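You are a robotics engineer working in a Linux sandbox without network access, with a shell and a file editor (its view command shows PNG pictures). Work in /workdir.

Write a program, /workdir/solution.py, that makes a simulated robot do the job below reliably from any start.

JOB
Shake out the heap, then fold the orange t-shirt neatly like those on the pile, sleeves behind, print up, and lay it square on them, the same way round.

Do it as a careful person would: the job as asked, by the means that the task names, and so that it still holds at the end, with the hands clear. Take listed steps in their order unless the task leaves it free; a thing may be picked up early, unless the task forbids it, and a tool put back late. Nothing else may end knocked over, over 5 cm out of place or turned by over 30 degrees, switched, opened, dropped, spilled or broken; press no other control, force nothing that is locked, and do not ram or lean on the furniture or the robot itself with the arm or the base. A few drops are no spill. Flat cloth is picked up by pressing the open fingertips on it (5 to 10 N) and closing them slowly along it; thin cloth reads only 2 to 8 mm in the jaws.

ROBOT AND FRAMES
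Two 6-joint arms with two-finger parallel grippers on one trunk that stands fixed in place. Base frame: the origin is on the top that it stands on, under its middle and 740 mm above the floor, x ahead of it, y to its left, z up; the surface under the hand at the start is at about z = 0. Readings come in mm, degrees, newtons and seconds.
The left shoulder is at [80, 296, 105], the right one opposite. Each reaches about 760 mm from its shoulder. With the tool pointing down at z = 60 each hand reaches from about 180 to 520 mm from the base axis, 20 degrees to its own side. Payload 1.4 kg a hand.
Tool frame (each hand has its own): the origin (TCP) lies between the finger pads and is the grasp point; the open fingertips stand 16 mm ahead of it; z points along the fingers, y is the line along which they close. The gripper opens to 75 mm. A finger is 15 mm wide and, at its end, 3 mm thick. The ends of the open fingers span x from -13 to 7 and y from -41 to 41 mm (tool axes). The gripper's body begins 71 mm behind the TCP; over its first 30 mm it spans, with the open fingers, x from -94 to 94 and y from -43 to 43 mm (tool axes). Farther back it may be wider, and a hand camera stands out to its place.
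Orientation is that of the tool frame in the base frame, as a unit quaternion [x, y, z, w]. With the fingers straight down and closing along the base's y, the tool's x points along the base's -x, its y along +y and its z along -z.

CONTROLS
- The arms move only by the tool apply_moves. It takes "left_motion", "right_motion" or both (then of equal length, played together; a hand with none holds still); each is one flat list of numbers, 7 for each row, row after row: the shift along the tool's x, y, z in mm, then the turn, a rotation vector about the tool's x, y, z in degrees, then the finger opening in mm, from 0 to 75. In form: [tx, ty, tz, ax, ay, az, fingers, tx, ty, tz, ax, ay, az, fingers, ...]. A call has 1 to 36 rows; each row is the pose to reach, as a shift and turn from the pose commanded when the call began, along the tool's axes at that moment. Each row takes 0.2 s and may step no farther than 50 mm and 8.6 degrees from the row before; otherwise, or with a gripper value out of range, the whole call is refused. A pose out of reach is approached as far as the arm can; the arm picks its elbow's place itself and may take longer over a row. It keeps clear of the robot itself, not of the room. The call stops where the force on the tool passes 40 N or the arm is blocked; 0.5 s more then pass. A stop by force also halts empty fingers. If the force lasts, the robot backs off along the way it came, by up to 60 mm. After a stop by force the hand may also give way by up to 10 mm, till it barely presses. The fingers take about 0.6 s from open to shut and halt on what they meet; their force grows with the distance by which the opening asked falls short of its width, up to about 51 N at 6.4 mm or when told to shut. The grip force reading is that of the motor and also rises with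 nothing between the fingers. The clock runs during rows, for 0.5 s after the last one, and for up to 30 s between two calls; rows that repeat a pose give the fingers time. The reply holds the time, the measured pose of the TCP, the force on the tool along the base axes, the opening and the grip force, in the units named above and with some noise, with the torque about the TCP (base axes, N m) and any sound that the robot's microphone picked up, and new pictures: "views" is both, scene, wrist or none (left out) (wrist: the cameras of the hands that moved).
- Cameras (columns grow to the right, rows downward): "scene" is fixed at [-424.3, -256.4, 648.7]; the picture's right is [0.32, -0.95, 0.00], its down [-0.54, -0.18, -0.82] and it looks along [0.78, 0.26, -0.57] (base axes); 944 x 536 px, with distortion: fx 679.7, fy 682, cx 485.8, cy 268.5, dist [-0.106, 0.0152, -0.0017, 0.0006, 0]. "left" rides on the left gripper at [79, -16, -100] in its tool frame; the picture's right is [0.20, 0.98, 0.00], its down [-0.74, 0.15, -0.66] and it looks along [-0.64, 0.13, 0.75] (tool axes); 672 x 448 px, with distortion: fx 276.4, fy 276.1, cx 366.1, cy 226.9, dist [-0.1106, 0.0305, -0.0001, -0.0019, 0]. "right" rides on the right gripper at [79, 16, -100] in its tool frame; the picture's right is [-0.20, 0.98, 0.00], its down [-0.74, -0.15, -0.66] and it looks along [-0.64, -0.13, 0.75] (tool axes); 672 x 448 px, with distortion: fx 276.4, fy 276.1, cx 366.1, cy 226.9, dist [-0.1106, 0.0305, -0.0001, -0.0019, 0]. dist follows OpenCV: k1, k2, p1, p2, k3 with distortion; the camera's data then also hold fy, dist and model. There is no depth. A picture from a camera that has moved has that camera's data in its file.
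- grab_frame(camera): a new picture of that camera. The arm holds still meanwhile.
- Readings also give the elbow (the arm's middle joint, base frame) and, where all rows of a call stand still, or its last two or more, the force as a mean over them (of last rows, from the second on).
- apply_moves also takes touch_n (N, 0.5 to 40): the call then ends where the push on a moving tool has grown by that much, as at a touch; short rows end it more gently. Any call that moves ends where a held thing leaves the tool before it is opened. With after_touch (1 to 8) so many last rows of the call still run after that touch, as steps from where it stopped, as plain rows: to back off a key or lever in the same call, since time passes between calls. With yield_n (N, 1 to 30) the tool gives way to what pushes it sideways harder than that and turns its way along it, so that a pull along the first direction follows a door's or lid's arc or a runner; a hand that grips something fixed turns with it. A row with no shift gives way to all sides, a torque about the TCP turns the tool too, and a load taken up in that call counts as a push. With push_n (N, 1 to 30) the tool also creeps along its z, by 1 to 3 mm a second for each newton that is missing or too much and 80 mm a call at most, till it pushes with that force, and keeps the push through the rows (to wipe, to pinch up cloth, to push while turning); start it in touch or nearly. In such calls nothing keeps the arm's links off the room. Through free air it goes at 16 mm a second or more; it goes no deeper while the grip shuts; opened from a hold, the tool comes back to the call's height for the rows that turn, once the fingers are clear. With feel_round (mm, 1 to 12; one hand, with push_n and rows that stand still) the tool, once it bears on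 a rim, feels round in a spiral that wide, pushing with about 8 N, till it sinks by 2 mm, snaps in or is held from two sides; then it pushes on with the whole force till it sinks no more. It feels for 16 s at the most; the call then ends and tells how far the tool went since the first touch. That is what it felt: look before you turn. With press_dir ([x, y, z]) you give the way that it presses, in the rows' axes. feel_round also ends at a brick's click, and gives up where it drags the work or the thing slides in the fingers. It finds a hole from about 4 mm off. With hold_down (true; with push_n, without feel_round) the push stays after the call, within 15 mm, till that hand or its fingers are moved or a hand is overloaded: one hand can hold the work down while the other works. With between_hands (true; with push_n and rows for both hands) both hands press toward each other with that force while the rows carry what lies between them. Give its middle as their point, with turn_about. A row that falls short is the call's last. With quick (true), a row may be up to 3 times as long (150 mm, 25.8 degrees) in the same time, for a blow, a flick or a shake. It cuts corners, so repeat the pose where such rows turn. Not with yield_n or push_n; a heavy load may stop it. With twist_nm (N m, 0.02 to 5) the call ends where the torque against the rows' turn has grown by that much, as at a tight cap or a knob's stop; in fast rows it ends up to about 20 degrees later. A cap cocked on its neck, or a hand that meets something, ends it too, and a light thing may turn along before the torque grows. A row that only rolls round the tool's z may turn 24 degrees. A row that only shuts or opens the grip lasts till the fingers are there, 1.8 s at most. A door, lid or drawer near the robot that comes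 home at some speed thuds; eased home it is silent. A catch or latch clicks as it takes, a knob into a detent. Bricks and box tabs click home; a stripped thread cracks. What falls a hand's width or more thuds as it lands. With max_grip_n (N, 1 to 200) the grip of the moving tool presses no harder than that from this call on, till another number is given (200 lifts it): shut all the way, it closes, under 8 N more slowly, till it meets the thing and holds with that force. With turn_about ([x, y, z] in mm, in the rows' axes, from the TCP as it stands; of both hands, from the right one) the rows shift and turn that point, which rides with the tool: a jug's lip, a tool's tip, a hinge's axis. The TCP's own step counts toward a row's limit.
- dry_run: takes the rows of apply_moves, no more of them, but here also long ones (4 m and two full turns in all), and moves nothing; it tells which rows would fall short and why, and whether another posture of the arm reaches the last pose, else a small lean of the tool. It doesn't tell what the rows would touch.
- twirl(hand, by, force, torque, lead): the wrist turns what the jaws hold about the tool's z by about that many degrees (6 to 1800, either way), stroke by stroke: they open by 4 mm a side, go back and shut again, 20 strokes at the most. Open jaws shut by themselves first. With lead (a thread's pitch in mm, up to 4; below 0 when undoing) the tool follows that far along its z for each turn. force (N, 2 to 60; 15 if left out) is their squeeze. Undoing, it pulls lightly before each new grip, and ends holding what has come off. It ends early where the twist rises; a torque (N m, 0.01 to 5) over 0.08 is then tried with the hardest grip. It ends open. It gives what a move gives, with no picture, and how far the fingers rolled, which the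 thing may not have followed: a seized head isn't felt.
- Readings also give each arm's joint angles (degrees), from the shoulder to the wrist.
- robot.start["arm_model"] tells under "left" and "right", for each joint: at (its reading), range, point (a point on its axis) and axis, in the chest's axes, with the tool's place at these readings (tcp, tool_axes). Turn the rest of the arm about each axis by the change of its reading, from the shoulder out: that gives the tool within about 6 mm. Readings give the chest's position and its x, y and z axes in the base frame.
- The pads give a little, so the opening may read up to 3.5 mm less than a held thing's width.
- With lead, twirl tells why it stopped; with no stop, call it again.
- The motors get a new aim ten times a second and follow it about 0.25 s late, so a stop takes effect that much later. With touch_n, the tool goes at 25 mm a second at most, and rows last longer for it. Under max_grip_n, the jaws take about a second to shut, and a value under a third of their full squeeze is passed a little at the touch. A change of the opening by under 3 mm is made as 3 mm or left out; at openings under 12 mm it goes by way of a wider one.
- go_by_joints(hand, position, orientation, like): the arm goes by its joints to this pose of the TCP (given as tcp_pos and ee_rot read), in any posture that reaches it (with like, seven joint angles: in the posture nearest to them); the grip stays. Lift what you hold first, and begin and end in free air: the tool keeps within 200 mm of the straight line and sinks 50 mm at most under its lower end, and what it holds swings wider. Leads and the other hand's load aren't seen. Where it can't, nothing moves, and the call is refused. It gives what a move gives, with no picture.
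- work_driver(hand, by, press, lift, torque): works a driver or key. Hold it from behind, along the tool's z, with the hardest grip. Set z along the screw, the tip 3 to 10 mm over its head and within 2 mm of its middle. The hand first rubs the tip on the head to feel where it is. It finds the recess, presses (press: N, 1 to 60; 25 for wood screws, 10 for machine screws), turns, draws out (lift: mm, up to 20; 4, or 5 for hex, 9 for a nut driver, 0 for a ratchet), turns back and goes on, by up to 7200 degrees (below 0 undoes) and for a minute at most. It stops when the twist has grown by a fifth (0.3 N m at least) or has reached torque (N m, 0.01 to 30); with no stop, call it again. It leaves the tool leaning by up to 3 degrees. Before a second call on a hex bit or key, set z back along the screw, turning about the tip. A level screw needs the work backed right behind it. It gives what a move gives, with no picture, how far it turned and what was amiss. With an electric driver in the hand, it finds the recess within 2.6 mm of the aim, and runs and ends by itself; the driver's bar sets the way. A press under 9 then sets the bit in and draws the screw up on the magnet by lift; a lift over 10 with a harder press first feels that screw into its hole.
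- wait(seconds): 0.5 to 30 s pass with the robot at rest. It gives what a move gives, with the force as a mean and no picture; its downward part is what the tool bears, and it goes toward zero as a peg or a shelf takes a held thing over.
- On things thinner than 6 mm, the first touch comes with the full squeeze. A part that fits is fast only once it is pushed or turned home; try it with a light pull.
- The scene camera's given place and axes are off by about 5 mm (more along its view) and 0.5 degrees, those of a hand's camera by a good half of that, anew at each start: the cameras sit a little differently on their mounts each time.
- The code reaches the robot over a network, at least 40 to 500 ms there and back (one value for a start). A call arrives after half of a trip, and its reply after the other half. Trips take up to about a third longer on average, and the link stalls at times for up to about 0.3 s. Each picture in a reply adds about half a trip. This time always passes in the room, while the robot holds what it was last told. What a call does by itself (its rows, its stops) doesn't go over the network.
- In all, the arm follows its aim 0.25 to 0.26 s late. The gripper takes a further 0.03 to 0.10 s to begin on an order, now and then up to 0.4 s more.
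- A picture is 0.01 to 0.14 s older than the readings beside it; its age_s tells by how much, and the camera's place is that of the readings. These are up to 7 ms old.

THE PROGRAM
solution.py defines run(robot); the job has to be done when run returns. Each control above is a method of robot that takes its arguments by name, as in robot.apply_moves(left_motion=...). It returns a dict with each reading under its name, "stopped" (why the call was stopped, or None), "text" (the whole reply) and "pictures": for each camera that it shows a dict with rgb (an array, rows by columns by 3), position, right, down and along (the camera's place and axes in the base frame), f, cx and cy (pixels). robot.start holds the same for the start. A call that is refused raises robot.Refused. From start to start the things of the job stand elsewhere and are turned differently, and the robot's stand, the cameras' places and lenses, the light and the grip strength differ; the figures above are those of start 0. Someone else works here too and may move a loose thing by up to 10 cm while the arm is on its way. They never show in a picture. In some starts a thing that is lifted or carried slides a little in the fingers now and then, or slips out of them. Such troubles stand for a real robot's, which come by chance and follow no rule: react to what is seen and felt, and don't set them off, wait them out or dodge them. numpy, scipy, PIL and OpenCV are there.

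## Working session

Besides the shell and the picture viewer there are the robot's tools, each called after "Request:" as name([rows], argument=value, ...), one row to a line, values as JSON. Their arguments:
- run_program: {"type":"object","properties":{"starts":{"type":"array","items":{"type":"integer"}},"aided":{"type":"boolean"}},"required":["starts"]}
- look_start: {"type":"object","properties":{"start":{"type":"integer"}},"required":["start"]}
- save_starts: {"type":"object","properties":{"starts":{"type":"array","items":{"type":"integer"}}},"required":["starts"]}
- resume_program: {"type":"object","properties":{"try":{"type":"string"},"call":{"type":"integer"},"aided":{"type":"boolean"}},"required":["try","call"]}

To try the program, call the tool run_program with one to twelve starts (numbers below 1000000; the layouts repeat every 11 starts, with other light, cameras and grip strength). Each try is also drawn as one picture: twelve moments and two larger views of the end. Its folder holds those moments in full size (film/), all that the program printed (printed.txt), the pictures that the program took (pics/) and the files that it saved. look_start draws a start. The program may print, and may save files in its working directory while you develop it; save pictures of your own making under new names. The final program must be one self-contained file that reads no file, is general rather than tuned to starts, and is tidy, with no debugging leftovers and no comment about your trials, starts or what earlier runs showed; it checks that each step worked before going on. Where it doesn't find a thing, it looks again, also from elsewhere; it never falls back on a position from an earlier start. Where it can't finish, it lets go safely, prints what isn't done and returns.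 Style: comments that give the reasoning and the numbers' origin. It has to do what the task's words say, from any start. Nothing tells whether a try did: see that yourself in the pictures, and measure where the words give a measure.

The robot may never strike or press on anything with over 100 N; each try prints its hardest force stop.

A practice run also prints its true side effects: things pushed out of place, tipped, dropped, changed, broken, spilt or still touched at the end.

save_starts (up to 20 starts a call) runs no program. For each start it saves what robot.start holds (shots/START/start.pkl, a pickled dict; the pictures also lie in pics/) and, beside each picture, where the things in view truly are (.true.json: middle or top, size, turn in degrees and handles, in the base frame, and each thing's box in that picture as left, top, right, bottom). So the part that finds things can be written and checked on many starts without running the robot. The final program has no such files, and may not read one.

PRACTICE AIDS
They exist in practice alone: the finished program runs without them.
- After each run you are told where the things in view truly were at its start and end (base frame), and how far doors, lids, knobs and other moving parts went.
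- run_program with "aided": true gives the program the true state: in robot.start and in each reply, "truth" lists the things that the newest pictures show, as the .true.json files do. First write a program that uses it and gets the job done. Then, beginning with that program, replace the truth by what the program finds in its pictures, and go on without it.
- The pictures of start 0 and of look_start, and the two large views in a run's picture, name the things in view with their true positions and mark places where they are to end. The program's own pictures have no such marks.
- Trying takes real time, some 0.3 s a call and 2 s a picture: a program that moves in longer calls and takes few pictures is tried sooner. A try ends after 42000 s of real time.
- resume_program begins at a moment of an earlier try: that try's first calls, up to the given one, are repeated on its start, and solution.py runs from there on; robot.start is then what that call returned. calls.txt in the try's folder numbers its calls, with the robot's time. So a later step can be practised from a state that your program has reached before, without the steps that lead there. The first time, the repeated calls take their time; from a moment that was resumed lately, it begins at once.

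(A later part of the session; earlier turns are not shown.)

```bash
cd /workdir; cat src/b_vision.py src/c_look.py
```

```text
# ---------------------------------------------------------------- pictures

class Picture:
    """A picture with its lens and the camera's best known place."""

    def __init__(self, data, hand=None, q=None):
        self.rgb, self.hand, self.q = data["rgb"], hand, q
        self.matrix = np.array([[data["f"], 0, data["cx"]], [0, data.get("fy", data["f"]), data["cy"]], [0, 0, 1.0]])
        self.dist = np.array(data.get("dist", np.zeros(5)), float)
        self.place = np.array(data["position"], float)
        self.axes = np.stack([data["right"], data["down"], data["along"]], 1).astype(float)
        self.free, self.wood = None, None

    def project(self, points):
        d = (np.asarray(points, float) - self.place) @ self.axes
        x, y = (d[..., i] / np.maximum(d[..., 2], 1.0) for i in (0, 1))
        k1, k2, p1, p2, k3 = self.dist
        r2 = x * x + y * y
        k = 1 + r2 * (k1 + r2 * (k2 + r2 * k3))
        uv = np.stack([x * k + 2 * p1 * x * y + p2 * (r2 + 2 * x * x), y * k + p1 * (r2 + 2 * y * y) + 2 * p2 * x * y], -1)
        uv = uv * self.matrix.diagonal()[:2] + self.matrix[:2, 2]
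        return np.where(((d[..., 2] > 1) & (r2 < 3.5))[..., None], uv, -1000.0).astype(np.float32)

    def sample(self, image, points, outside=0):
        uv = self.project(points)
        return cv2.remap(image, uv[..., 0], uv[..., 1], cv2.INTER_LINEAR, borderValue=(outside,) * 4)

    def logs(self):
        return np.log(cv2.GaussianBlur(self.rgb.astype(np.float32), (0, 0), 0.7) + 4)


class Grid:
    """A map of part of the table: rows run against x and columns against y."""

    def __init__(self, x, y, cell):
        self.cell, self.corner = cell, np.array([x[1], y[1]], float)
        self.xy = np.stack(np.meshgrid(np.arange(x[1], x[0], -cell), np.arange(y[1], y[0], -cell), indexing="ij"), -1)

    def at(self, z):
        return np.dstack([self.xy, np.full(self.xy.shape[:2], float(z))])

    def to_xy(self, row_col):
        return self.corner - self.cell * np.asarray(row_col, float)

    def to_cell(self, xy):
        return (self.corner - np.asarray(xy, float)) / self.cell

    def read(self, image, xy):
        cells = self.to_cell(xy)
        return ndimage.map_coordinates(np.asarray(image, np.float32), [cells[..., 0], cells[..., 1]], order=1, mode="nearest")


def blur(image, sigma, weight=None):
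    if weight is None:
        return cv2.GaussianBlur(np.asarray(image, np.float32), (0, 0), sigma)
    return blur(image * weight, sigma) / (blur(weight, sigma) + 1e-4)


def disc(radius):
    return cv2.getStructuringElement(cv2.MORPH_ELLIPSE, (2 * int(radius) + 1,) * 2)


def morph(mask, operation, radius):
    return cv2.morphologyEx(mask.astype(np.uint8), operation, disc(radius)) > 0


def chroma(logs):
    """log(R/G) and log(G/B): shade drops out, and a colour cast only shifts them."""
    return logs[..., :2] - logs[..., 1:]


# The open gripper as the left hand's camera sees it, in focal lengths from the picture's centre.
# The right camera sees its mirror image.
OWN_GRIPPER = np.array([[-0.28, -0.21], [-0.88, 0.27], [-0.70, 0.58], [-0.52, 0.85], [0.52, 0.85], [0.77, 0.54],
                        [0.50, 0.11], [0.28, -0.11], [0.22, 0.41], [0.05, 0.41], [0.0, 0.48], [-0.42, 0.47]])


def unhidden(picture, balls):
    """Which pixels are not covered by the camera's own gripper or by the given balls."""
    free = np.ones(picture.rgb.shape[:2], np.uint8)
    if picture.hand:
        outline = OWN_GRIPPER * [SIDE[picture.hand], 1] * picture.matrix[0, 0] + picture.matrix[:2, 2]
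        cv2.fillPoly(free, [outline.astype(np.int32)], 0)
        free = cv2.erode(free, disc(8))
    for ball in balls:
        sight = unit(ball[:3] - picture.place)
        across = unit(np.cross(sight, [0.3, 0.2, 1.0]))
        ring = np.array([direction(a) for a in range(0, 360, 30)]) @ [across, np.cross(sight, across)]
        uv = picture.project(ball[:3] + 1.1 * ball[3] * ring)
        if (uv[:, 0] > -999).sum() > 2:
            cv2.fillConvexPoly(free, cv2.convexHull(uv[uv[:, 0] > -999].astype(np.int32)), 0)
    free[:2], free[-2:], free[:, :2], free[:, -2:] = 0, 0, 0, 0
    return cv2.erode(free, disc(4))


def wood_colour(pictures):
    """The chroma of the bare table in one camera's pictures: the commonest one where the table should be."""
    points = Grid((100, 420), (-420, 420), 5.0).at(0)
    usable = [(p.sample(p.free, points) > 0) & (p.sample(p.rgb[..., 0], points) < 250) for p in pictures]
    colours = np.vstack([p.sample(chroma(p.logs()), points)[use] for p, use in zip(pictures, usable)])
    counts, a, b = np.histogram2d(*colours.T, bins=75, range=[[-0.4, 1.1]] * 2)
    i, j = np.unravel_index(blur(counts, 1.2).argmax(), counts.shape)
    return np.array([a[i], b[j]], np.float32) + 0.01


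def bare_wood(picture, grid):
    """Log brightness of the table from above, and where bare wood is seen."""
    points = grid.at(0)
    logs = picture.sample(picture.logs(), points)
    off = np.abs(blur(chroma(logs), 1.5) - picture.wood)
    bare = (picture.sample(picture.free, points) > 0) & (off[..., 0] < 0.08) & (off[..., 1] < 0.11)
    return logs.mean(-1), bare & (logs[..., 0] < np.log(252))


# ---------------------------------------------------------------- calibration

def grain(picture, grid):
    """The wood's grain and marks from above, evened out in contrast so that shadows drop out."""
    shade, bare = bare_wood(picture, grid)
    steep = picture.place[2] / np.linalg.norm(grid.at(0) - picture.place, axis=-1) > 0.42
    bare = morph(morph(bare & steep, cv2.MORPH_CLOSE, 1), cv2.MORPH_ERODE, 2).astype(np.float32)
    detail = blur(shade, 1.0, bare) - blur(shade, 3.5, bare)
    return bare * detail / np.sqrt(blur(detail ** 2, 8, bare) + 1e-5), cv2.blur(bare, (49, 49))


def match_grain(first, second, grid, search, tolerance):
    """Pairs of table points that show the same patch of grain in two pictures."""
    (a, a_share), (b, b_share), half = first, second, 24
    b = cv2.copyMakeBorder(b, *[search] * 4, cv2.BORDER_CONSTANT)
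    pairs = []
    for i in range(half, a.shape[0] - half, half):
        for j in range(half, a.shape[1] - half, half):
            if a_share[i, j] < 0.7 or b_share[i, j] < 0.6:
                continue
            fit = cv2.matchTemplate(b[i - half:i + half + 1 + 2 * search, j - half:j + half + 1 + 2 * search],
                                    a[i - half:i + half + 1, j - half:j + half + 1], cv2.TM_CCORR_NORMED)
            _, top, _, (x, y) = cv2.minMaxLoc(fit)
            if top > 0.4 and 0 < x < 2 * search and 0 < y < 2 * search:
                dy, dx = ((q - p) / (2 * (2 * top - p - q) + 1e-9)
                          for p, q in ((fit[y - 1, x], fit[y + 1, x]), (fit[y, x - 1], fit[y, x + 1])))
                pairs.append(grid.to_xy([[i, j], [i + y + dy - search, j + x + dx - search]]))
    if len(pairs) < 6:
        return np.zeros((0, 2, 2))
    pairs = np.array(pairs)
    _, agree = cv2.estimateAffine2D(pairs[:, 0].copy(), pairs[:, 1].copy(), ransacReprojThreshold=tolerance)
    return pairs[agree.ravel() > 0] if agree is not None and agree.sum() >= 6 else pairs[:0]


def camera_slopes(arm, q):
    """How a hand camera's turn (degrees) and place (mm) follow the arm's 15 unknown errors."""
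    turns, shifts = arm.links(np.array([q, arm.zero]))
    axes = (turns @ arm.axes[..., None])[..., 0]
    points = (turns @ arm.points[..., None])[..., 0] + shifts
    tcp, tool_axes, _ = arm.read_pose(np.array([q, arm.zero]))
    # The errors are taken about the start posture, where the TCP is right to a few millimetres.
    home = np.radians(np.cross(axes[1], tcp[1] - points[1])).T
    swing = np.radians(np.cross(axes[0], arm.lens(tcp[0], tool_axes[0])[0] - points[0])).T
    none = np.zeros((3, 3))
    return np.block([[axes[0].T, none, tool_axes[0], none], [swing - home, np.eye(3), none, tool_axes[0]]]), home


def calibrate(pictures, arms):
    """Finds the arms' and cameras' errors that make all pictures agree about the table's grain.

    The hands stand 2 to 6 degrees from their readings, which is centimetres on the table. Nearly
    all of it acts as fixed offsets of the wrist's joints. Returns the number of matched patches."""
    n, grid = len(pictures), Grid((-50, 450), (-640, 640), 1.5)
    spread = np.r_[0.4, 0.4, 0.5, 2.0, 2.0, 2.5, [2.5] * 3, [0.3] * 3, [2.2] * 3]
    slopes, own = np.zeros((n, 6, 2, 15)), np.tile([0.5] * 3 + [6.0] * 3, (n, 1))      # scene camera, as stated
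    for i, p in enumerate(pictures):
        if p.hand:
            slopes[i, :, HANDS.index(p.hand)] = camera_slopes(arms[p.hand], p.q)[0]
            own[i] = [0.25] * 3 + [1.0] * 3            # play in the joints, different in each picture
    slopes, prior = slopes.reshape(6 * n, 30), np.tile(spread, 2) ** 2
    stiffness = np.linalg.inv(slopes * prior @ slopes.T + np.diag(own.ravel() ** 2))
    places, axes = np.array([p.place for p in pictures]), np.array([p.axes for p in pictures])
    errors, count = np.zeros((n, 6)), 0

    def on_table(errors, which, rays):
        origin, ray = (places + errors[:, 3:])[which], ((turn(errors[:, :3]) @ axes)[which] @ rays[..., None])[..., 0]
        return origin[:, :2] - ray[:, :2] * (origin[:, 2] / ray[:, 2])[:, None]

    for search, scale in ((30, 6.0), (8, 1.5)):          # coarse, then fine: cells to search, mm to tolerate
        grains = [grain(p, grid) for p in pictures]
        found = [(i, j, match_grain(grains[i], grains[j], grid, search, 2 * scale)) for i in range(n) for j in range(i)]
        which = np.concatenate([np.tile([i, j], (len(m), 1)) for i, j, m in found])
        spots, count = np.concatenate([m for _, _, m in found]), len(which)
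        if count == 0:
            break
        sight = np.dstack([spots, np.zeros((count, 2))]) - np.array([p.place for p in pictures])[which]
        rays = (sight[:, :, None] @ np.array([p.axes for p in pictures])[which])[:, :, 0]
        for _ in range(8):
            hits = [on_table(errors, which[:, s], rays[:, s]) for s in (0, 1)]
            miss, slope = hits[0] - hits[1], np.zeros((count, 2, n, 6))
            for k, nudge in enumerate(0.01 * np.eye(6)):
                for s, sign in ((0, 100), (1, -100)):
                    moved = on_table(errors + nudge, which[:, s], rays[:, s]) - hits[s]
                    slope[np.arange(count), :, which[:, s], k] = sign * moved
            # Neighbouring patches overlap and err together, so each counts as if good to 3 mm only.
            weight = np.repeat(1 / (1 + (miss ** 2).sum(1) / scale ** 2) / 9, 2)
            slope = slope.reshape(2 * count, 6 * n)
            errors -= np.linalg.solve(slope.T * weight @ slope + stiffness,
                                      slope.T @ (weight * miss.ravel()) + stiffness @ errors.ravel()).reshape(n, 6)
        for p, place, frame, error in zip(pictures, places, axes, errors):
            p.place, p.axes = place + error[3:], turn(error[:3]) @ frame
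    for h, found in zip(HANDS, (prior * (slopes.T @ stiffness @ errors.ravel())).reshape(2, 15)):
        arm = arms[h]
        arm.shift = found[6:9] - camera_slopes(arm, arm.zero)[1] @ found[:6]
        arm.offset, arm.mount_turn, arm.mount_shift = found[:6], found[9:12], found[12:]
    return count


# ---------------------------------------------------------------- the shirt from above

TABLE = Grid((-40, 470), (-480, 480), 2.0)

# The shirt's top edge from shoulder to shoulder, measured on it lying flat: mm along and across.
YOKE = np.array([[np.interp(abs(b), [0, 30, 50, 58, 115], [-15, -11, 0, -8, -38]), b] for b in range(-105, 106, 7)])


def biggest(mask):
    labels, count = ndimage.label(mask)
    return labels == 1 + np.bincount(labels.ravel())[1:].argmax() if count else mask


def left_of(u):
    """The direction a quarter turn to the left."""
    return np.asarray(u)[..., ::-1] * [-1.0, 1.0]


def redness(picture, points):
    """About 0 on wood and 1 on the orange cloth; NaN where the picture can't tell."""
    logs = picture.sample(picture.logs(), points)
    tint = blur(chroma(logs), 0.7) - picture.wood
    # The cloth exceeds the wood by 0.35 in log(R/G) and 0.22 in log(G/B); clipped red leaves the second.
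    score = np.where(logs[..., 0] < np.log(246), tint[..., 0] / 0.35, np.maximum(tint[..., 0] / 0.35, tint[..., 1] / 0.22))
    grey = (tint.sum(-1) < -0.22) & ~morph(tint.sum(-1) < -0.6, cv2.MORPH_DILATE, 3)        # the robot, or a wall
    grey = morph(morph(grey, cv2.MORPH_OPEN, 2), cv2.MORPH_DILATE, 1)
    return np.where((picture.sample(picture.free, points) > 0) & ~grey, score, np.nan)


def blueness(picture, points):
    """Over 0.5 on the pile's top, which exceeds the wood by 0.75 in log(B/R); the robot and the walls reach 0.5."""
    logs = picture.sample(picture.logs(), points)
    excess = (picture.wood - blur(chroma(logs), 0.7)).sum(-1) + 0.15 * (logs[..., 2] > np.log(250))
    return np.where(picture.sample(picture.free, points) > 0, excess - 0.08, np.nan)


class Sight:
    """A shirt's outline, put together from several pictures, as if it all lay at the height z."""

    def __init__(self, pictures, room, z=3.0, grid=TABLE, colour=redness):
        self.grid, self.pictures, self.z = grid, pictures, z
        x, y = grid.xy[..., 0], grid.xy[..., 1]
        # Raised cloth hides table behind it, so a spot is cloth only if no camera sees wood there.
        scores = np.array([colour(p, grid.at(z)) for p in pictures])
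        score = np.fmin.reduce(scores)
        nearest = ndimage.distance_transform_edt(np.isnan(score), return_distances=False, return_indices=True)
        on_table = (x < room.far + 5) & (y < room.left + 15) & (y > room.right - 15)
        cloth = morph((score[tuple(nearest)] > 0.5) & on_table, cv2.MORPH_OPEN, 1)
        self.mask = ndimage.binary_fill_holes(biggest(morph(cloth, cv2.MORPH_CLOSE, 2)))
        self.area = self.mask.sum() * grid.cell ** 2
        if self.area < 4000:
            raise Trouble("the %s is not to be seen on the table" % ("orange shirt" if colour is redness else "pile"))
        self.centre = grid.xy[self.mask].mean(0)
        contour = max(cv2.findContours(self.mask.astype(np.uint8), cv2.RETR_EXTERNAL, cv2.CHAIN_APPROX_NONE)[0], key=len)
        self.outline = grid.to_xy(contour[:, 0, ::-1])
        # Seen only from more than 45 degrees aside, a raised edge seems as far out of its place as it is high.
        steep = [np.linalg.norm(self.outline - p.place[:2], axis=1) < p.place[2] - z for p in pictures]
        self.unseen = self.outline[~(np.isfinite(scores[:, contour[:, 0, 1], contour[:, 0, 0]]) & steep).any(0)]
        self.depth = grid.cell * (ndimage.distance_transform_edt(self.mask) - ndimage.distance_transform_edt(~self.mask))

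    def inward(self, point, radius=35.0):
        """The way into the cloth from a point on its outline."""
        near = self.mask & (np.linalg.norm(self.grid.xy - point, axis=-1) < radius)
        return unit(self.grid.xy[near].mean(0) - point) if near.any() else unit(self.centre - point)

    def farthest(self, way):
        return self.outline[(self.outline @ way).argmax()]

    def fill(self, points):
        """The share of cloth within 30 mm: a half on a straight edge, a quarter at a square corner."""
        patch = disc(30 / self.grid.cell).astype(np.float32)
        return self.grid.read(cv2.filter2D(self.mask.astype(np.float32), -1, patch / patch.sum()), np.asarray(points))

    def corner(self, merit):
        """The point of the outline with the best merit (mm); a square corner gets 25 mm more than an edge."""
        return self.outline[(merit - 100 * self.fill(self.outline)).argmax()]

    def ends(self):
        """The two points of the outline that lie farthest apart, the one to the left first."""
        some = self.outline[::2]
        i, j = np.unravel_index(np.linalg.norm(some[:, None] - some, axis=-1).argmax(), (len(some),) * 2)
        return (some[i], some[j]) if some[i][1] > some[j][1] else (some[j], some[i])

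    def border(self, start, way):
        """Where the cloth ends for good, going from this point in this direction."""
        ray = start + np.arange(0, 400.0)[:, None] * way
        on = np.flatnonzero(self.grid.read(self.depth, ray) > 0)
        if not len(on):
            raise Trouble("the cloth is not where it should be")
        return ray[on[-1]]

    def misfit(self, points):
        """The mean distance of rows of points from the outline; no point counts for more than 12 mm."""
        return np.minimum(np.abs(self.grid.read(self.depth, points)), 12).mean(-1)

    def yoke(self, toward, shape=YOKE):
        """The middle between the collar's tips, the way that the collar points, and the misfit."""
        best = np.array([*self.farthest(toward), heading(toward)])
        for reach_mm, reach_deg in ((84, 20), (8, 4)):
            poses = best + np.array(list(itertools.product(*[np.linspace(-r, r, n) for r, n in (
                (reach_mm, 29), (reach_mm, 29), (reach_deg, 9))])))
            along = direction(poses[:, 2]).T[:, None]
            misfit = self.misfit(poses[:, None, :2] + shape[:, :1] * along + shape[:, 1:] * left_of(along))
            best = poses[misfit.argmin()]
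        return best[:2], direction(best[2]), misfit.min()

    def hem(self):
        """The best straight end with two square corners: its middle, outward way, width and misfit."""
        best = (None, None, 0.0, 12.0)
        for u in direction(np.arange(0, 360, 2)).T:
            a, b = self.outline @ u, self.outline @ left_of(u)
            edge = np.median(a[a > a.max() - 16])
            flanks = b[(a < edge - 25) & (a > edge - 70)]
            if len(flanks) and 190 < np.ptp(flanks) < 305:
                low, high = np.median(flanks[flanks < flanks.min() + 16]), np.median(flanks[flanks > flanks.max() - 16])
                shape = [(edge, t) for t in np.linspace(low + 20, high - 20, 14)]
                shape += [(edge - t, side) for t in (22, 36, 50, 64) for side in (low, high)]
                misfit = self.misfit(np.array(shape) @ [u, left_of(u)])
                if misfit < best[3]:
                    best = (edge * u + (low + high) / 2 * left_of(u), u, high - low, misfit)
        return best

    def emblem(self):
        """The middle and the area of the print, which is about three times as bright in blue as the cloth."""
        points, pale = self.grid.at(self.z), []
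        for p in self.pictures:
            blue, seen = p.sample(p.logs()[..., 2], points), self.mask & (p.sample(p.free, points) > 0)
            if seen.sum() > 500:
                pale.append(np.where(seen, blue - np.median(blue[seen]) > 0.62, np.nan))
        seen = np.isfinite(pale)
        share = np.nansum(pale, 0) / np.maximum(seen.sum(0), 1)
        blob = ndimage.binary_fill_holes(biggest(morph((share > 0.4) & (self.depth > 6), cv2.MORPH_OPEN, 2)))
        return (self.grid.xy[blob].mean(0) if blob.any() else None), blob.sum() * self.grid.cell ** 2


class Box:
    """The smallest rectangle round a folded shirt; `up` is that side's way which is nearest to the given one."""

    def __init__(self, sight, up=None):
        xy = sight.grid.xy[sight.mask]

        def bounds(u):
            return np.percentile(xy @ np.array([u, left_of(u)]).T, [1, 99], axis=0)

        ways = direction((0 if up is None else heading(up)) + np.arange(-45, 45, 1.0)).T
        self.up = min(ways, key=lambda u: np.prod(np.ptp(bounds(u), axis=0)))
        if up is None:
            # The shoulders slope, so the outline stays farthest from the corners at the collar's end.
            ways = direction(heading(self.up) + np.arange(0, 360, 90)).T
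            self.up = min(ways, key=lambda u: sum(sight.grid.read(sight.depth, np.array(
                [[bounds(u)[1, 0], b] for b in bounds(u)[:, 1]]) @ [u, left_of(u)])))
        low, high = bounds(self.up)
        self.centre, self.size = (low + high) / 2 @ [self.up, left_of(self.up)], (high - low) / 0.98 + 3
        self.fill = sight.area / np.prod(self.size)

    def corners(self):
        return self.centre + np.array([[-1, -1], [-1, 1], [1, 1], [1, -1]]) * self.size / 2 @ [self.up, left_of(self.up)]


def table_ends(pictures, grid, axis):
    """The coordinates along this axis at which most pictures show a straight edge, or none shows wood.

    Colour alone won't do, since wooden furniture may stand next to the table."""
    points, steps, foreign, seen = grid.at(0), 0, 0, 10
    for p in pictures:
        logs = p.sample(p.logs(), points)
        pile = morph(morph(blueness(p, points) > 0.6, cv2.MORPH_OPEN, 5), cv2.MORPH_DILATE, 8)
        clear = (p.sample(p.free, points) > 0) & ~pile
        clear = np.roll(clear, 2, axis) & np.roll(clear, -2, axis)
        step = np.abs(np.roll(logs, 2, axis) - np.roll(logs, -2, axis)).max(-1) > 0.12
        steps, seen = steps + (clear & step).sum(1 - axis), seen + clear.sum(1 - axis)
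        foreign = foreign + (clear & ~bare_wood(p, grid)[1] & (logs[..., 0] < np.log(250))).sum(1 - axis)
    return grid.xy[..., axis].mean(1 - axis)[(steps > 0.66 * seen) | (foreign > 0.85 * seen) | (seen < 25)]


def measure_room(pictures, room):
    """Sets the room's bounds at the table's first edges beyond the arms; an edge is felt 4 mm before its middle."""
    x = table_ends(pictures, Grid((300, 600), (-400, 400), 3.0), 0)
    room.far = x[x > 340].min(initial=600) + 4
    y = table_ends(pictures, Grid((130, room.far - 12), (-900, 900), 3.0), 1)
    room.left, room.right = y[y > 380].min(initial=900) + 4, y[y < -380].max(initial=-900) - 4
```

```bash
cd /workdir; cat src/d_hands.py
```

```text
# ---------------------------------------------------------------- handling cloth

# Joint postures; the arms mirror each other, so one list does for both.
SURVEY = np.array([7.0, -20, 97, 83, 46, 102])      # camera 440 mm over the table's middle, looking down
PARKED = np.array([-2.0, -30, 100, 82, 90, 0])      # out of the other arm's way
LIFTED = np.array([-2.0, -35, 70, 70, 90, 0])       # and out of its view, should it have to look across
LOOKOUTS = np.array([[22.0, -8, 92, 84, 90, -60], [-5, -14, 102, 64, 90, 50]])      # the wrist rolled either way

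SCOOP_TILT = 40.0       # as flat as the hand can lie before its body meets the table


def low_posture(h, outward, roll):
    """A first guess at the joints that put the hand on the table in this direction from its base, rolled so far."""
    return np.array([-SIDE[h] * outward, 5, 115, 50, 90, np.clip(SIDE[h] * roll, -110, 110)])


class Hands(Mover):
    """Looks at cloth, pinches it, and carries it."""

    def __init__(self, robot):
        super().__init__(robot)
        self.wood = {}              # the table's colour, by camera
        self.eyes = HANDS           # the hands whose cameras are of use
        self.lead = "right"         # the hand on the side where the table is longer, and the pile can wait
        self.misses = 0             # how often the fingers have just taken nothing; each try then differs a little
        self.crosswise = False      # whether the shirt is as it was laid down, with its collar to the leading hand's side

    def settle_in(self):
        """Looks over the table from several postures, to learn its colour, its ends and the arms' errors."""
        pictures = [self.picture(camera, data) for camera, data in self.robot.start["pictures"].items()]
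        for q in (*LOOKOUTS, SURVEY):
            self.go(dict.fromkeys(HANDS, q), {"hold": HANDS, "rows": 2})
            pictures += [self.picture(h) for h in HANDS]
        pictures.append(self.picture("scene"))
        for camera in (*HANDS, "scene"):
            own = [p for p in pictures if (p.hand or "scene") == camera]
            self.wood[camera] = wood_colour(own)
            for p in own:
                p.wood = self.wood[camera]
        glare = {h: np.mean([(p.rgb[..., 0] > 250)[p.free > 0].mean() for p in pictures if p.hand == h]) for h in HANDS}
        self.eyes = [h for h in HANDS if glare[h] < max(0.55, min(glare.values()) + 0.01)]
        if calibrate(pictures, self.arms) < 50:
            raise Trouble("the cameras show too little of the table to guide the hands")
        measure_room(pictures, self.room)
        self.lead = "left" if self.room.left > -self.room.right else "right"
        log('calib', self.room.far, self.room.left, self.room.right, glare, self.eyes); save_state(self, pictures)  #D
        return [p for p in pictures if p.hand in (*self.eyes, None)]

    def picture(self, camera, data=None):
        data = data or self.grab(camera)
        hand = camera if camera in HANDS else None
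        p = Picture(data, hand, self.joints(hand) if hand else None)
        if hand:
            tcp, axes, _ = self.arms[hand].true_pose(p.q)
            p.place, p.axes = self.arms[hand].lens(tcp[0], axes[0])
        balls = [self.arms[h].balls(self.joints(h))[:9 if h == hand else None] for h in HANDS]
        p.free, p.wood = unhidden(p, np.vstack(balls + [self.room.fixed[:4]])), self.wood.get(camera)
        return p

    def grab(self, camera):
        reply = self.robot.grab_frame(camera=camera)
        self.reply = {**self.reply, **reply}
        return reply["pictures"][camera]

    def go(self, *steps, **options):
        """A move that is to run to its end.

        Where the robot won't follow, the rest is planned more cautiously, and at last as a single step."""
        why = self.move(*steps, **options)
        for self.room.caution, direct in ((8.0, False), (20.0, True)):
            if why == "out of reach":
                self.anchor()
                rest = [{key: value for step in self.unplayed for key, value in step.items()}] if direct else self.unplayed
                why = self.move(*rest, **options)
        self.room.caution = 0.0
        if why:
            raise Trouble("a move was cut short: " + why)

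    def press(self, *steps):
        """A gentle move against the table. A brief jolt may stop it there; it is then taken up once more."""
        if self.move(*steps):
            self.anchor()
            self.go(*self.unplayed)

    def natural(self, h, xy, z, yaw=None):
        """An easy pose at this place: leaning away from the arm's base the more the higher it is.

        With `yaw` the hand rolls, as far as it can, to close square to that heading."""
        outward = heading(np.asarray(xy) - self.arms[h].base)
        roll = 0.0 if yaw is None else np.clip(outward - yaw, -108, 108)
        return xyz(xy, z), tool(outward, np.interp(z, [80, 380, 540], [0, 50, 85])) @ turn([0, 0, roll])

    def yaw(self, h):
        """The hand's heading, square to its closing line, counted on from the arm's own without a wrap."""
        arm = self.arms[h]
        outward = heading(arm.tip()[:2] - arm.base)
        return outward + wrap(heading(arm.orientation()[:, 1]) - 90 - outward)

    def travel(self, goal, grip):
        """Takes empty hands to these postures: together, or one after the other where that keeps them apart."""
        def crowding(steps):
            q, worst = {h: self.arms[h].q for h in HANDS}, 0.0
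            for step in steps:
                path = {h: np.linspace(q[h], step.get(h, q[h]), 12) for h in HANDS}
                read = {h: self.arms[h].read_pose(path[h])[2] for h in HANDS}
                worst += sum(arm.crowding(path[h], arm.true_pose(path[h])[2], read[h], read[OTHER[h]]).max(1).sum()
                             for h, arm in self.arms.items())
                q = {**q, **step}
            return worst + 20 * len(steps)

        orders = [[goal]] + [[{h: goal[h]}, goal] for h in goal] + [[{OTHER[h]: PARKED}, {h: goal[h]}, goal] for h in goal]
        self.go(*[{**step, "grip": grip} for step in min(orders, key=crowding)])

    def look_at(self, target, height=340.0, offset=(0, 0)):
        """A picture of the target from about so high over it, and so far to the side."""
        h = max(self.eyes, key=lambda h: SIDE[h] * target[1])
        arm = self.arms[h]
        lens_at = arm.lens_at + arm.mount_shift
        ray = turn(arm.mount_turn) @ arm.lens_axes @ unit([0, -0.42, 1.0])      # clear of the hand's own fingers

        def task(tcp, axes):
            place = tcp + axes @ lens_at
            return np.hstack([300 * (axes @ ray - unit(target - place)),
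                              (place - target - xyz(offset, height)) * [0.3, 0.3, 0.5]])

        outward = heading(target[:2] - arm.base)
        idle = LIFTED if SIDE[h] * target[1] < -150 else PARKED
        found = [self.solve({h: task}, {h: np.array([-SIDE[h] * outward, -20, 100, 80, 90, roll]), OTHER[h]: idle})
                 for roll in (-90, 0, 90)]
        self.travel(min(found, key=lambda f: f[1])[0], OPEN)
        self.robot.wait(seconds=0.5)
        return self.picture(h)

    def survey(self, z=3.0):
        """The shirt as both hands see it from above, with further looks at what is hidden from there."""
        self.travel(dict.fromkeys(HANDS, SURVEY), OPEN)
        self.robot.wait(seconds=0.5)
        pictures = [self.picture(h) for h in self.eyes]
        if len(pictures) == 1:
            pictures.append(self.look_at(xyz((260, -80 * SIDE[self.eyes[0]]), 0), 400))
        for _ in range(2):
            sight = Sight(pictures, self.room, z)
            hidden = sight.unseen[sight.unseen[:, 0] > 90]          # nearer than that, no hand can pinch anyway
            if len(hidden) < 8:
                break
            spot = hidden[np.linalg.norm(hidden - sight.centre, axis=1).argmin()]
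            pictures.append(self.look_at(xyz(spot, 0)))
        self.anchor()
        return Sight(pictures, self.room, z)

    def inspect(self, spot, z, colour):
        """A close look from above, from more sides where a part of the outline is hidden."""
        pictures = []
        for offset in ((45, 20), (-50, -20), (0, 60)):
            pictures.append(self.look_at(xyz(spot, z), 340, offset))
            grid = Grid((spot[0] - 260, spot[0] + 260), (spot[1] - 260, spot[1] + 260), 2.0)
            sight = Sight(pictures, self.room, z, grid, colour)
            if len(pictures) > 1 and len(sight.unseen) < 25 and np.linalg.norm(sight.centre - spot) < 70:
                break
            spot = sight.centre
        self.anchor()
        return sight

    def search(self, guess, z, colour):
        """Yields close looks at what has this colour: first at the guessed place, then all along the table."""
        places = [np.array([230.0, y]) for y in np.linspace(self.room.right + 190, self.room.left - 190, 4)]
        for spot in [guess] + sorted(places, key=lambda place: abs(place[1] - guess[1])):
            try:
                yield self.inspect(spot, z, colour)
            except Trouble:
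                self.anchor()

    def find_shirt(self):
        try:
            return self.survey()
        except Trouble:
            self.anchor()
        for sight in self.search(np.array([230.0, 560 * SIDE[self.lead]]), 10, redness):
            return sight
        raise Trouble("the orange shirt is not to be seen on the table")

    def pinch_postures(self, grasps, turning=0.0):
        """The best postures for {hand: (spot, heading along which it closes)}, and their cost.

        Of a hand's two ways round, that one is preferred which leaves room for `turning` afterwards."""
        choices, parked = [], dict.fromkeys(HANDS, PARKED)
        for h, (spot, closing) in grasps.items():
            yaw = heading(spot - self.arms[h].base)
            # Each hand is first placed alone, leaning away from the other, so that they meet from their own sides.
            away = unit(spot - np.mean([s for s, _ in grasps.values()], 0))
            lean = turn(15 * np.cross([0, 0, 1], xyz(away, 0)))
            choices.append([(h, reach(xyz(spot, 0), tool(yaw + roll), (1.5, 0.2, 0.4)),
                             self.postures({h: (xyz(spot, 0), lean @ tool(yaw + roll))},
                                           {**parked, h: low_posture(h, yaw, roll)})[h],
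                             0.01 * (yaw + roll + turning + 35 * SIDE[h]) ** 2)
                            for roll in wrap(closing + np.array([90, 270]) - yaw) if abs(roll) < 130])
        found = []
        for choice in itertools.product(*choices):
            q, cost = self.solve({h: task for h, task, _, _ in choice}, {**parked, **{h: seed for h, _, seed, _ in choice}})
            found.append((cost + sum(twist for _, _, _, twist in choice), q, cost))
        return min(found, key=lambda f: f[0])[1:]

    def plan(self, path):
        """The worst cost and the postures along a path of {hand: (tip, axes, firmness)}, with each hand either way round."""
        options, parked = [], dict.fromkeys(HANDS, PARKED)
        for h, (tip, axes, _) in path[0].items():
            outward, own = heading(tip[:2] - self.arms[h].base), []
            # Each hand is first placed alone, leaning away from the other, so that they meet from their own sides.
            away = unit(xyz(tip - path[0].get(OTHER[h], path[0][h])[0], 0))
            lean = turn(30 * np.cross([0, 0, 1], away))
            for flip in (turn([0, 0, 0]), turn([0, 0, 180])):
                roll = wrap(heading((axes @ flip)[:, 1]) - 90 - outward)
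                if abs(roll) < 140:
                    seed = {**parked, h: low_posture(h, outward, roll)}
                    own.append((h, flip, self.postures({h: (tip, lean @ axes @ flip)}, seed)[h]))
            options.append(own)
        found = []
        for choice in itertools.product(*options):
            tasks = [{h: reach(step[h][0], step[h][1] @ flip, step[h][2]) for h, flip, _ in choice} for step in path]
            solved = [self.solve(tasks[0], {**parked, **{h: seed for h, _, seed in choice}})]
            for task in tasks[1:]:
                solved.append(self.solve(task, solved[-1][0]))
            # Hands this close together have many poor ways of wedging, so each posture is also tried from the next.
            for k in reversed(range(len(path) - 1)):
                solved[k] = min(solved[k], self.solve(tasks[k], solved[k + 1][0]), key=lambda f: f[1])
            found.append((max(cost for _, cost in solved), [q for q, _ in solved]))
            log('  plan', [round(cost) for _, cost in solved])  #D
        return min(found, key=lambda f: f[0], default=(np.inf, None))

    def approach(self, hands, q, z, grip, aside=0.0):
        """Brings the empty hands to the height z over these postures.

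        Two hands come in from farther apart, and if need be from so far `aside`, each on its own side."""
        above = self.postures({h: self.raised(h, z, q[h]) for h in hands}, q)
        tips = {h: self.arms[h].tip(above[h]) for h in hands}
        apart = {h: [0, SIDE[h] * aside, 25] + (0 if aside else 45) * unit(tips[h] - tips.get(OTHER[h], tips[h])) for h in hands}
        self.travel(self.postures({h: (tips[h] + apart[h], self.arms[h].orientation(above[h])) for h in hands}, above), grip)
        self.go({**{h: above[h] for h in hands}, "straight": True})

    def follow(self, hands, postures, pace):
        self.go(*[{**{h: q[h] for h in hands}, "straight": True} for q in postures], pace=pace)

    def raised(self, h, z, q=None):
        """The hand's pose with its fingertips at another height."""
        arm = self.arms[h]
        return xyz(arm.tip(q), z), arm.orientation(q)

    def shut(self, hands, poses, opening):
        """Closes the jaws in a second, while the hands follow poses(share closed, extra depth)."""
        # Rows that only shut the grip wait for the fingers, so the push is varied a little from row to row.
        # Cloth that slips along a closing finger is reported as lost, which ends the call: then go on closing.
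        for _ in range(4):
            done = 1 - max(self.arms[h].grip for h in hands) / opening
            shares = [share for share in (0.17, 0.34, 0.51, 0.68, 1.0) if share > done + 0.05 or share == 1]
            rows = [{**poses(share, 2.5 * (k % 2)), "grip": opening * (1 - share)} for k, share in enumerate(shares, 1)]
            if not self.move(poses(done, 0), *rows, {**poses(1, 0), "rows": 2}):
                return
        raise Trouble("the fingers could not close on the cloth")

    def pinch(self, grasps, opening=40.0, hover=60.0, turning=0.0, floor=0.0):
        """Presses the open fingertips on the cloth with 7 N (the arm gives 1 mm a newton) and closes them."""
        q, cost = self.pinch_postures(grasps, turning)
        if cost > 900:
            raise Trouble("the hands can't get at the cloth there")
        if len(grasps) == 2 and grasps["left"][0][1] - grasps["right"][0][1] < 150:
            self.approach(HANDS, q, floor + hover, opening, 70.0)          # one behind the other, a hand may catch on a camera
        else:
            self.travel(self.postures({h: self.raised(h, floor + hover, q[h]) for h in grasps}, q), opening)
        self.press({**{h: self.raised(h, floor + 14, q[h]) for h in grasps}, "pace": 0.6},
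                   {**{h: self.raised(h, floor - 4, q[h]) for h in grasps}, "rows": 2})
        level = {h: self.arms[h].tip(self.joints(h))[2] for h in grasps}
        log('level', level)  #D
        self.shut(grasps, lambda share, more: {h: self.raised(h, level[h] - 7 - more, q[h]) for h in grasps}, opening)
        if not all(self.holds(h) for h in grasps):
            self.release(list(grasps))
            raise Missed("a pinch took no cloth")
        self.crosswise = False

    def scoop(self, edges, onward, bite, opening, floor=0.0):
        """Takes folded edges {hand: (spot, way in)}: the lower finger slides under and the upper one comes down.

        Returns the postures for `onward`, the path that is to follow."""
        def pose(h, axes, depth, z, gap):
            across = axes[:, 1] * np.sign(axes[2, 1])             # from the lower finger to the upper one
            return xyz(edges[h][0] + depth * edges[h][1], z) + (gap / 2 + 2) * across, axes

        taking = [{h: (*pose(h, tilted(-edges[h][1], SCOOP_TILT), depth, floor, gap), (1.0, 0.5, 0.6)) for h in edges}
                  for depth, gap in ((-14, opening), (bite, 0))]
        cost, postures = self.plan(taking + onward)
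        if cost > 900:
            raise Trouble("the hands can't get at the folded shirt")
        hands, axes = list(edges), {h: self.arms[h].orientation(postures[0][h]) for h in edges}

        def poses(depth, z, gap):
            return {h: pose(h, axes[h], depth, z[h] if isinstance(z, dict) else z, gap) for h in hands}

        self.approach(hands, postures[0], floor + 85, opening)
        self.press({**poses(-14, floor + 12, opening), "pace": 0.6}, {**poses(-14, floor - 3, opening), "rows": 2})
        level = {h: self.arms[h].tip(self.joints(h))[2] - pose(h, axes[h], 0, 0, opening)[0][2] for h in hands}
        # Pushed on like a chisel, the finger digs in unless it barely bears; near its base an arm is as stiff as 2 N a mm.
        low = {h: max(level[h] - 4, floor - 3 + self.reply[h + "_ft_force"][2] / 2) + self.misses for h in hands}
        log('level', level, low)  #D
        try:
            self.press(poses(-12, low, opening), {**poses(bite - 6, {h: low[h] + 1 for h in hands}, opening), "rows": 4})
            self.shut(hands, lambda share, more: poses(bite - 6 * (1 - share), {h: low[h] + 1.5 - more for h in hands},
                                                       opening * (1 - share)), opening)
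            self.check_hold(hands, 3.0)         # four layers and more read over 3.5 mm
        except Trouble:
            self.anchor()
            self.withdraw(hands, 45.0)
            raise Missed("the fingers did not get round all layers") from None
        return postures[2:]

    def withdraw(self, hands, opening=26.0):
        """Lets go of a scooped edge: the fingers come out along themselves, and only then rise."""
        poses = {h: (self.arms[h].tip(), self.arms[h].orientation()) for h in hands}
        self.go(*[{**{h: (tip - back * xyz(unit(axes[:2, 2]), 0) + [0, 0, rise], axes) for h, (tip, axes) in poses.items()},
                   "grip": opening, "rows": 3} for back, rise in ((0, 7), (38, 16), (48, 90))])

    def holds(self, h, least=0.7):
        """Empty jaws read 0, and one doubled layer reads 2 mm."""
        return self.reply[h + "_opening"] > least

    def check_hold(self, hands, least=0.7):
        for h in hands:
            if not self.holds(h, least):
                raise Trouble("the %s hand holds no cloth" % h)

    def release(self, hands, opening=30.0, away=(0, 0), height=70.0):
        tips = {h: self.arms[h].tip() for h in hands}
        self.go({**{h: self.raised(h, tips[h][2] + 7) for h in hands}, "grip": opening, "rows": 3},
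                {**{h: (xyz(tips[h][:2] + away, tips[h][2] + height), self.arms[h].orientation()) for h in hands}, "pace": 0.7})

    def shake(self, hands, times=2, drop=100.0):
        top = {h: self.arms[h].q for h in hands}
        low = self.postures({h: self.raised(h, self.arms[h].tip()[2] - drop) for h in hands},
                            {h: self.arms[h].q for h in HANDS})
        self.go(*[{h: low[h] for h in hands}, top] * times, {**top, "rows": 2}, quick=True)

    def hoist(self, h, goal):
        """Lifts the shirt till it hangs free over the goal. The hand goes round its base, and rises early on a long way."""
        arm = self.arms[h]
        *here, z = arm.tip()
        ways = np.array([here, goal]) - arm.base
        polar, steps = np.array([[np.linalg.norm(way), heading(way)] for way in ways]), []
        for share in np.linspace(0, 1, 5):
            radius, bearing = (1 - share) * polar[0] + share * polar[1]
            spot = np.minimum(arm.base + radius * direction(bearing), [self.room.far - 70, np.inf])
            risen = share * max(1.0, np.linalg.norm(ways[1] - ways[0]) / 300)
            steps.append({h: self.natural(h, spot, max(z, np.interp(risen, [0, 0.5, 1], [130, 350, 510])))})
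        self.go(*steps)
        self.check_hold([h])

    def trail(self, h, x=255.0):
        """Lets the shirt hang from one hand, shakes it, and trails it out along the table."""
        self.hoist(h, (x, 0))
        self.shake([h])
        self.check_hold([h])
        self.go(*[{h: self.natural(h, (x, SIDE[h] * y), z)} for y, z in ((-170, 410), (30, 170), (215, 20))])
        self.check_hold([h])
        self.release([h])


class Line:
    """The stretch of cloth between the two hands; they turn with it, so that it isn't twisted."""

    def __init__(self, hands):
        self.hands = hands
        left, right = (hands.arms[h].tip()[:2] for h in HANDS)
        self.centre, self.span = (left + right) / 2, np.linalg.norm(left - right)
        self.heading = 90 + wrap(heading(left - right) - 90)
        self.skew = {h: hands.yaw(h) - self.heading for h in HANDS}

    def at(self, centre, z, along=90.0, span=None):
        half = (span or self.span) / 2 * direction(along)
        return {h: self.hands.natural(h, np.asarray(centre) + SIDE[h] * half, z, along + self.skew[h]) for h in HANDS}

    def hang(self, x, z, longest):
        """Lifts the line, turns it parallel to the wall, and draws it taut."""
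        hands, goal = self.hands, np.array([x, 0.0])
        self.span = min(self.span, longest) - 20
        hands.go({h: hands.raised(h, 45) for h in HANDS},
                 self.at(0.7 * self.centre + 0.3 * goal, 0.55 * z, 0.7 * self.heading + 27), self.at(goal, z))
        hands.check_hold(HANDS)
        hands.move(self.at(goal, z, span=longest), touch_n=4.0)
        self.span = np.linalg.norm(np.subtract(*[hands.arms[h].tip(hands.joints(h)) for h in HANDS])) - 4
        hands.go(self.at(goal, z))
        hands.check_hold(HANDS)

    def lay(self, path):
        """Takes the line through these points (x, z), with a pause for the swing at the first, and lets go."""
        first, *rest = (self.at((x, 0), z) for x, z in path)
        self.hands.go(first, {**first, "rows": 2}, *rest, pace=0.7)
        self.let_go()

    def fling(self, out, down, end):
        """Lays the line by way of these poses, and lets go.

        0.4 s to the first swings the cloth's end out ahead; 0.4 s to the second sets it down a quarter of a swing later."""
        hands = self.hands
        postures = [hands.postures(down, hands.postures(out, {h: hands.arms[h].q for h in HANDS}))]
        # Two quick rows turn a hand by 50 degrees at most; so that the timing holds, what exceeds 30 is turned beforehand.
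        for aims in (out, {h: (hands.arms[h].tip(), hands.arms[h].orientation()) for h in HANDS}):
            eased = {}
            for h, (tip, axes) in aims.items():
                later = hands.arms[h].orientation(postures[0][h])
                back = turn_between(later, axes)
                eased[h] = (tip, later @ turn(unit(back) * min(30.0, np.linalg.norm(back))))
            postures.insert(0, hands.postures(eased, postures[0]))
        if max(hands.stretch_of(h, hands.arms[h].q, postures[0][h]) for h in HANDS) > 1:
            hands.follow(HANDS, postures[:1], 1.0)
        hands.go(*[{**q, "straight": True, "rows": 2} for q in postures[1:]], {**end, "pace": 0.7 / 3}, quick=True)
        self.let_go()

    def let_go(self):
        self.hands.check_hold(HANDS)
        self.hands.release(HANDS)
```

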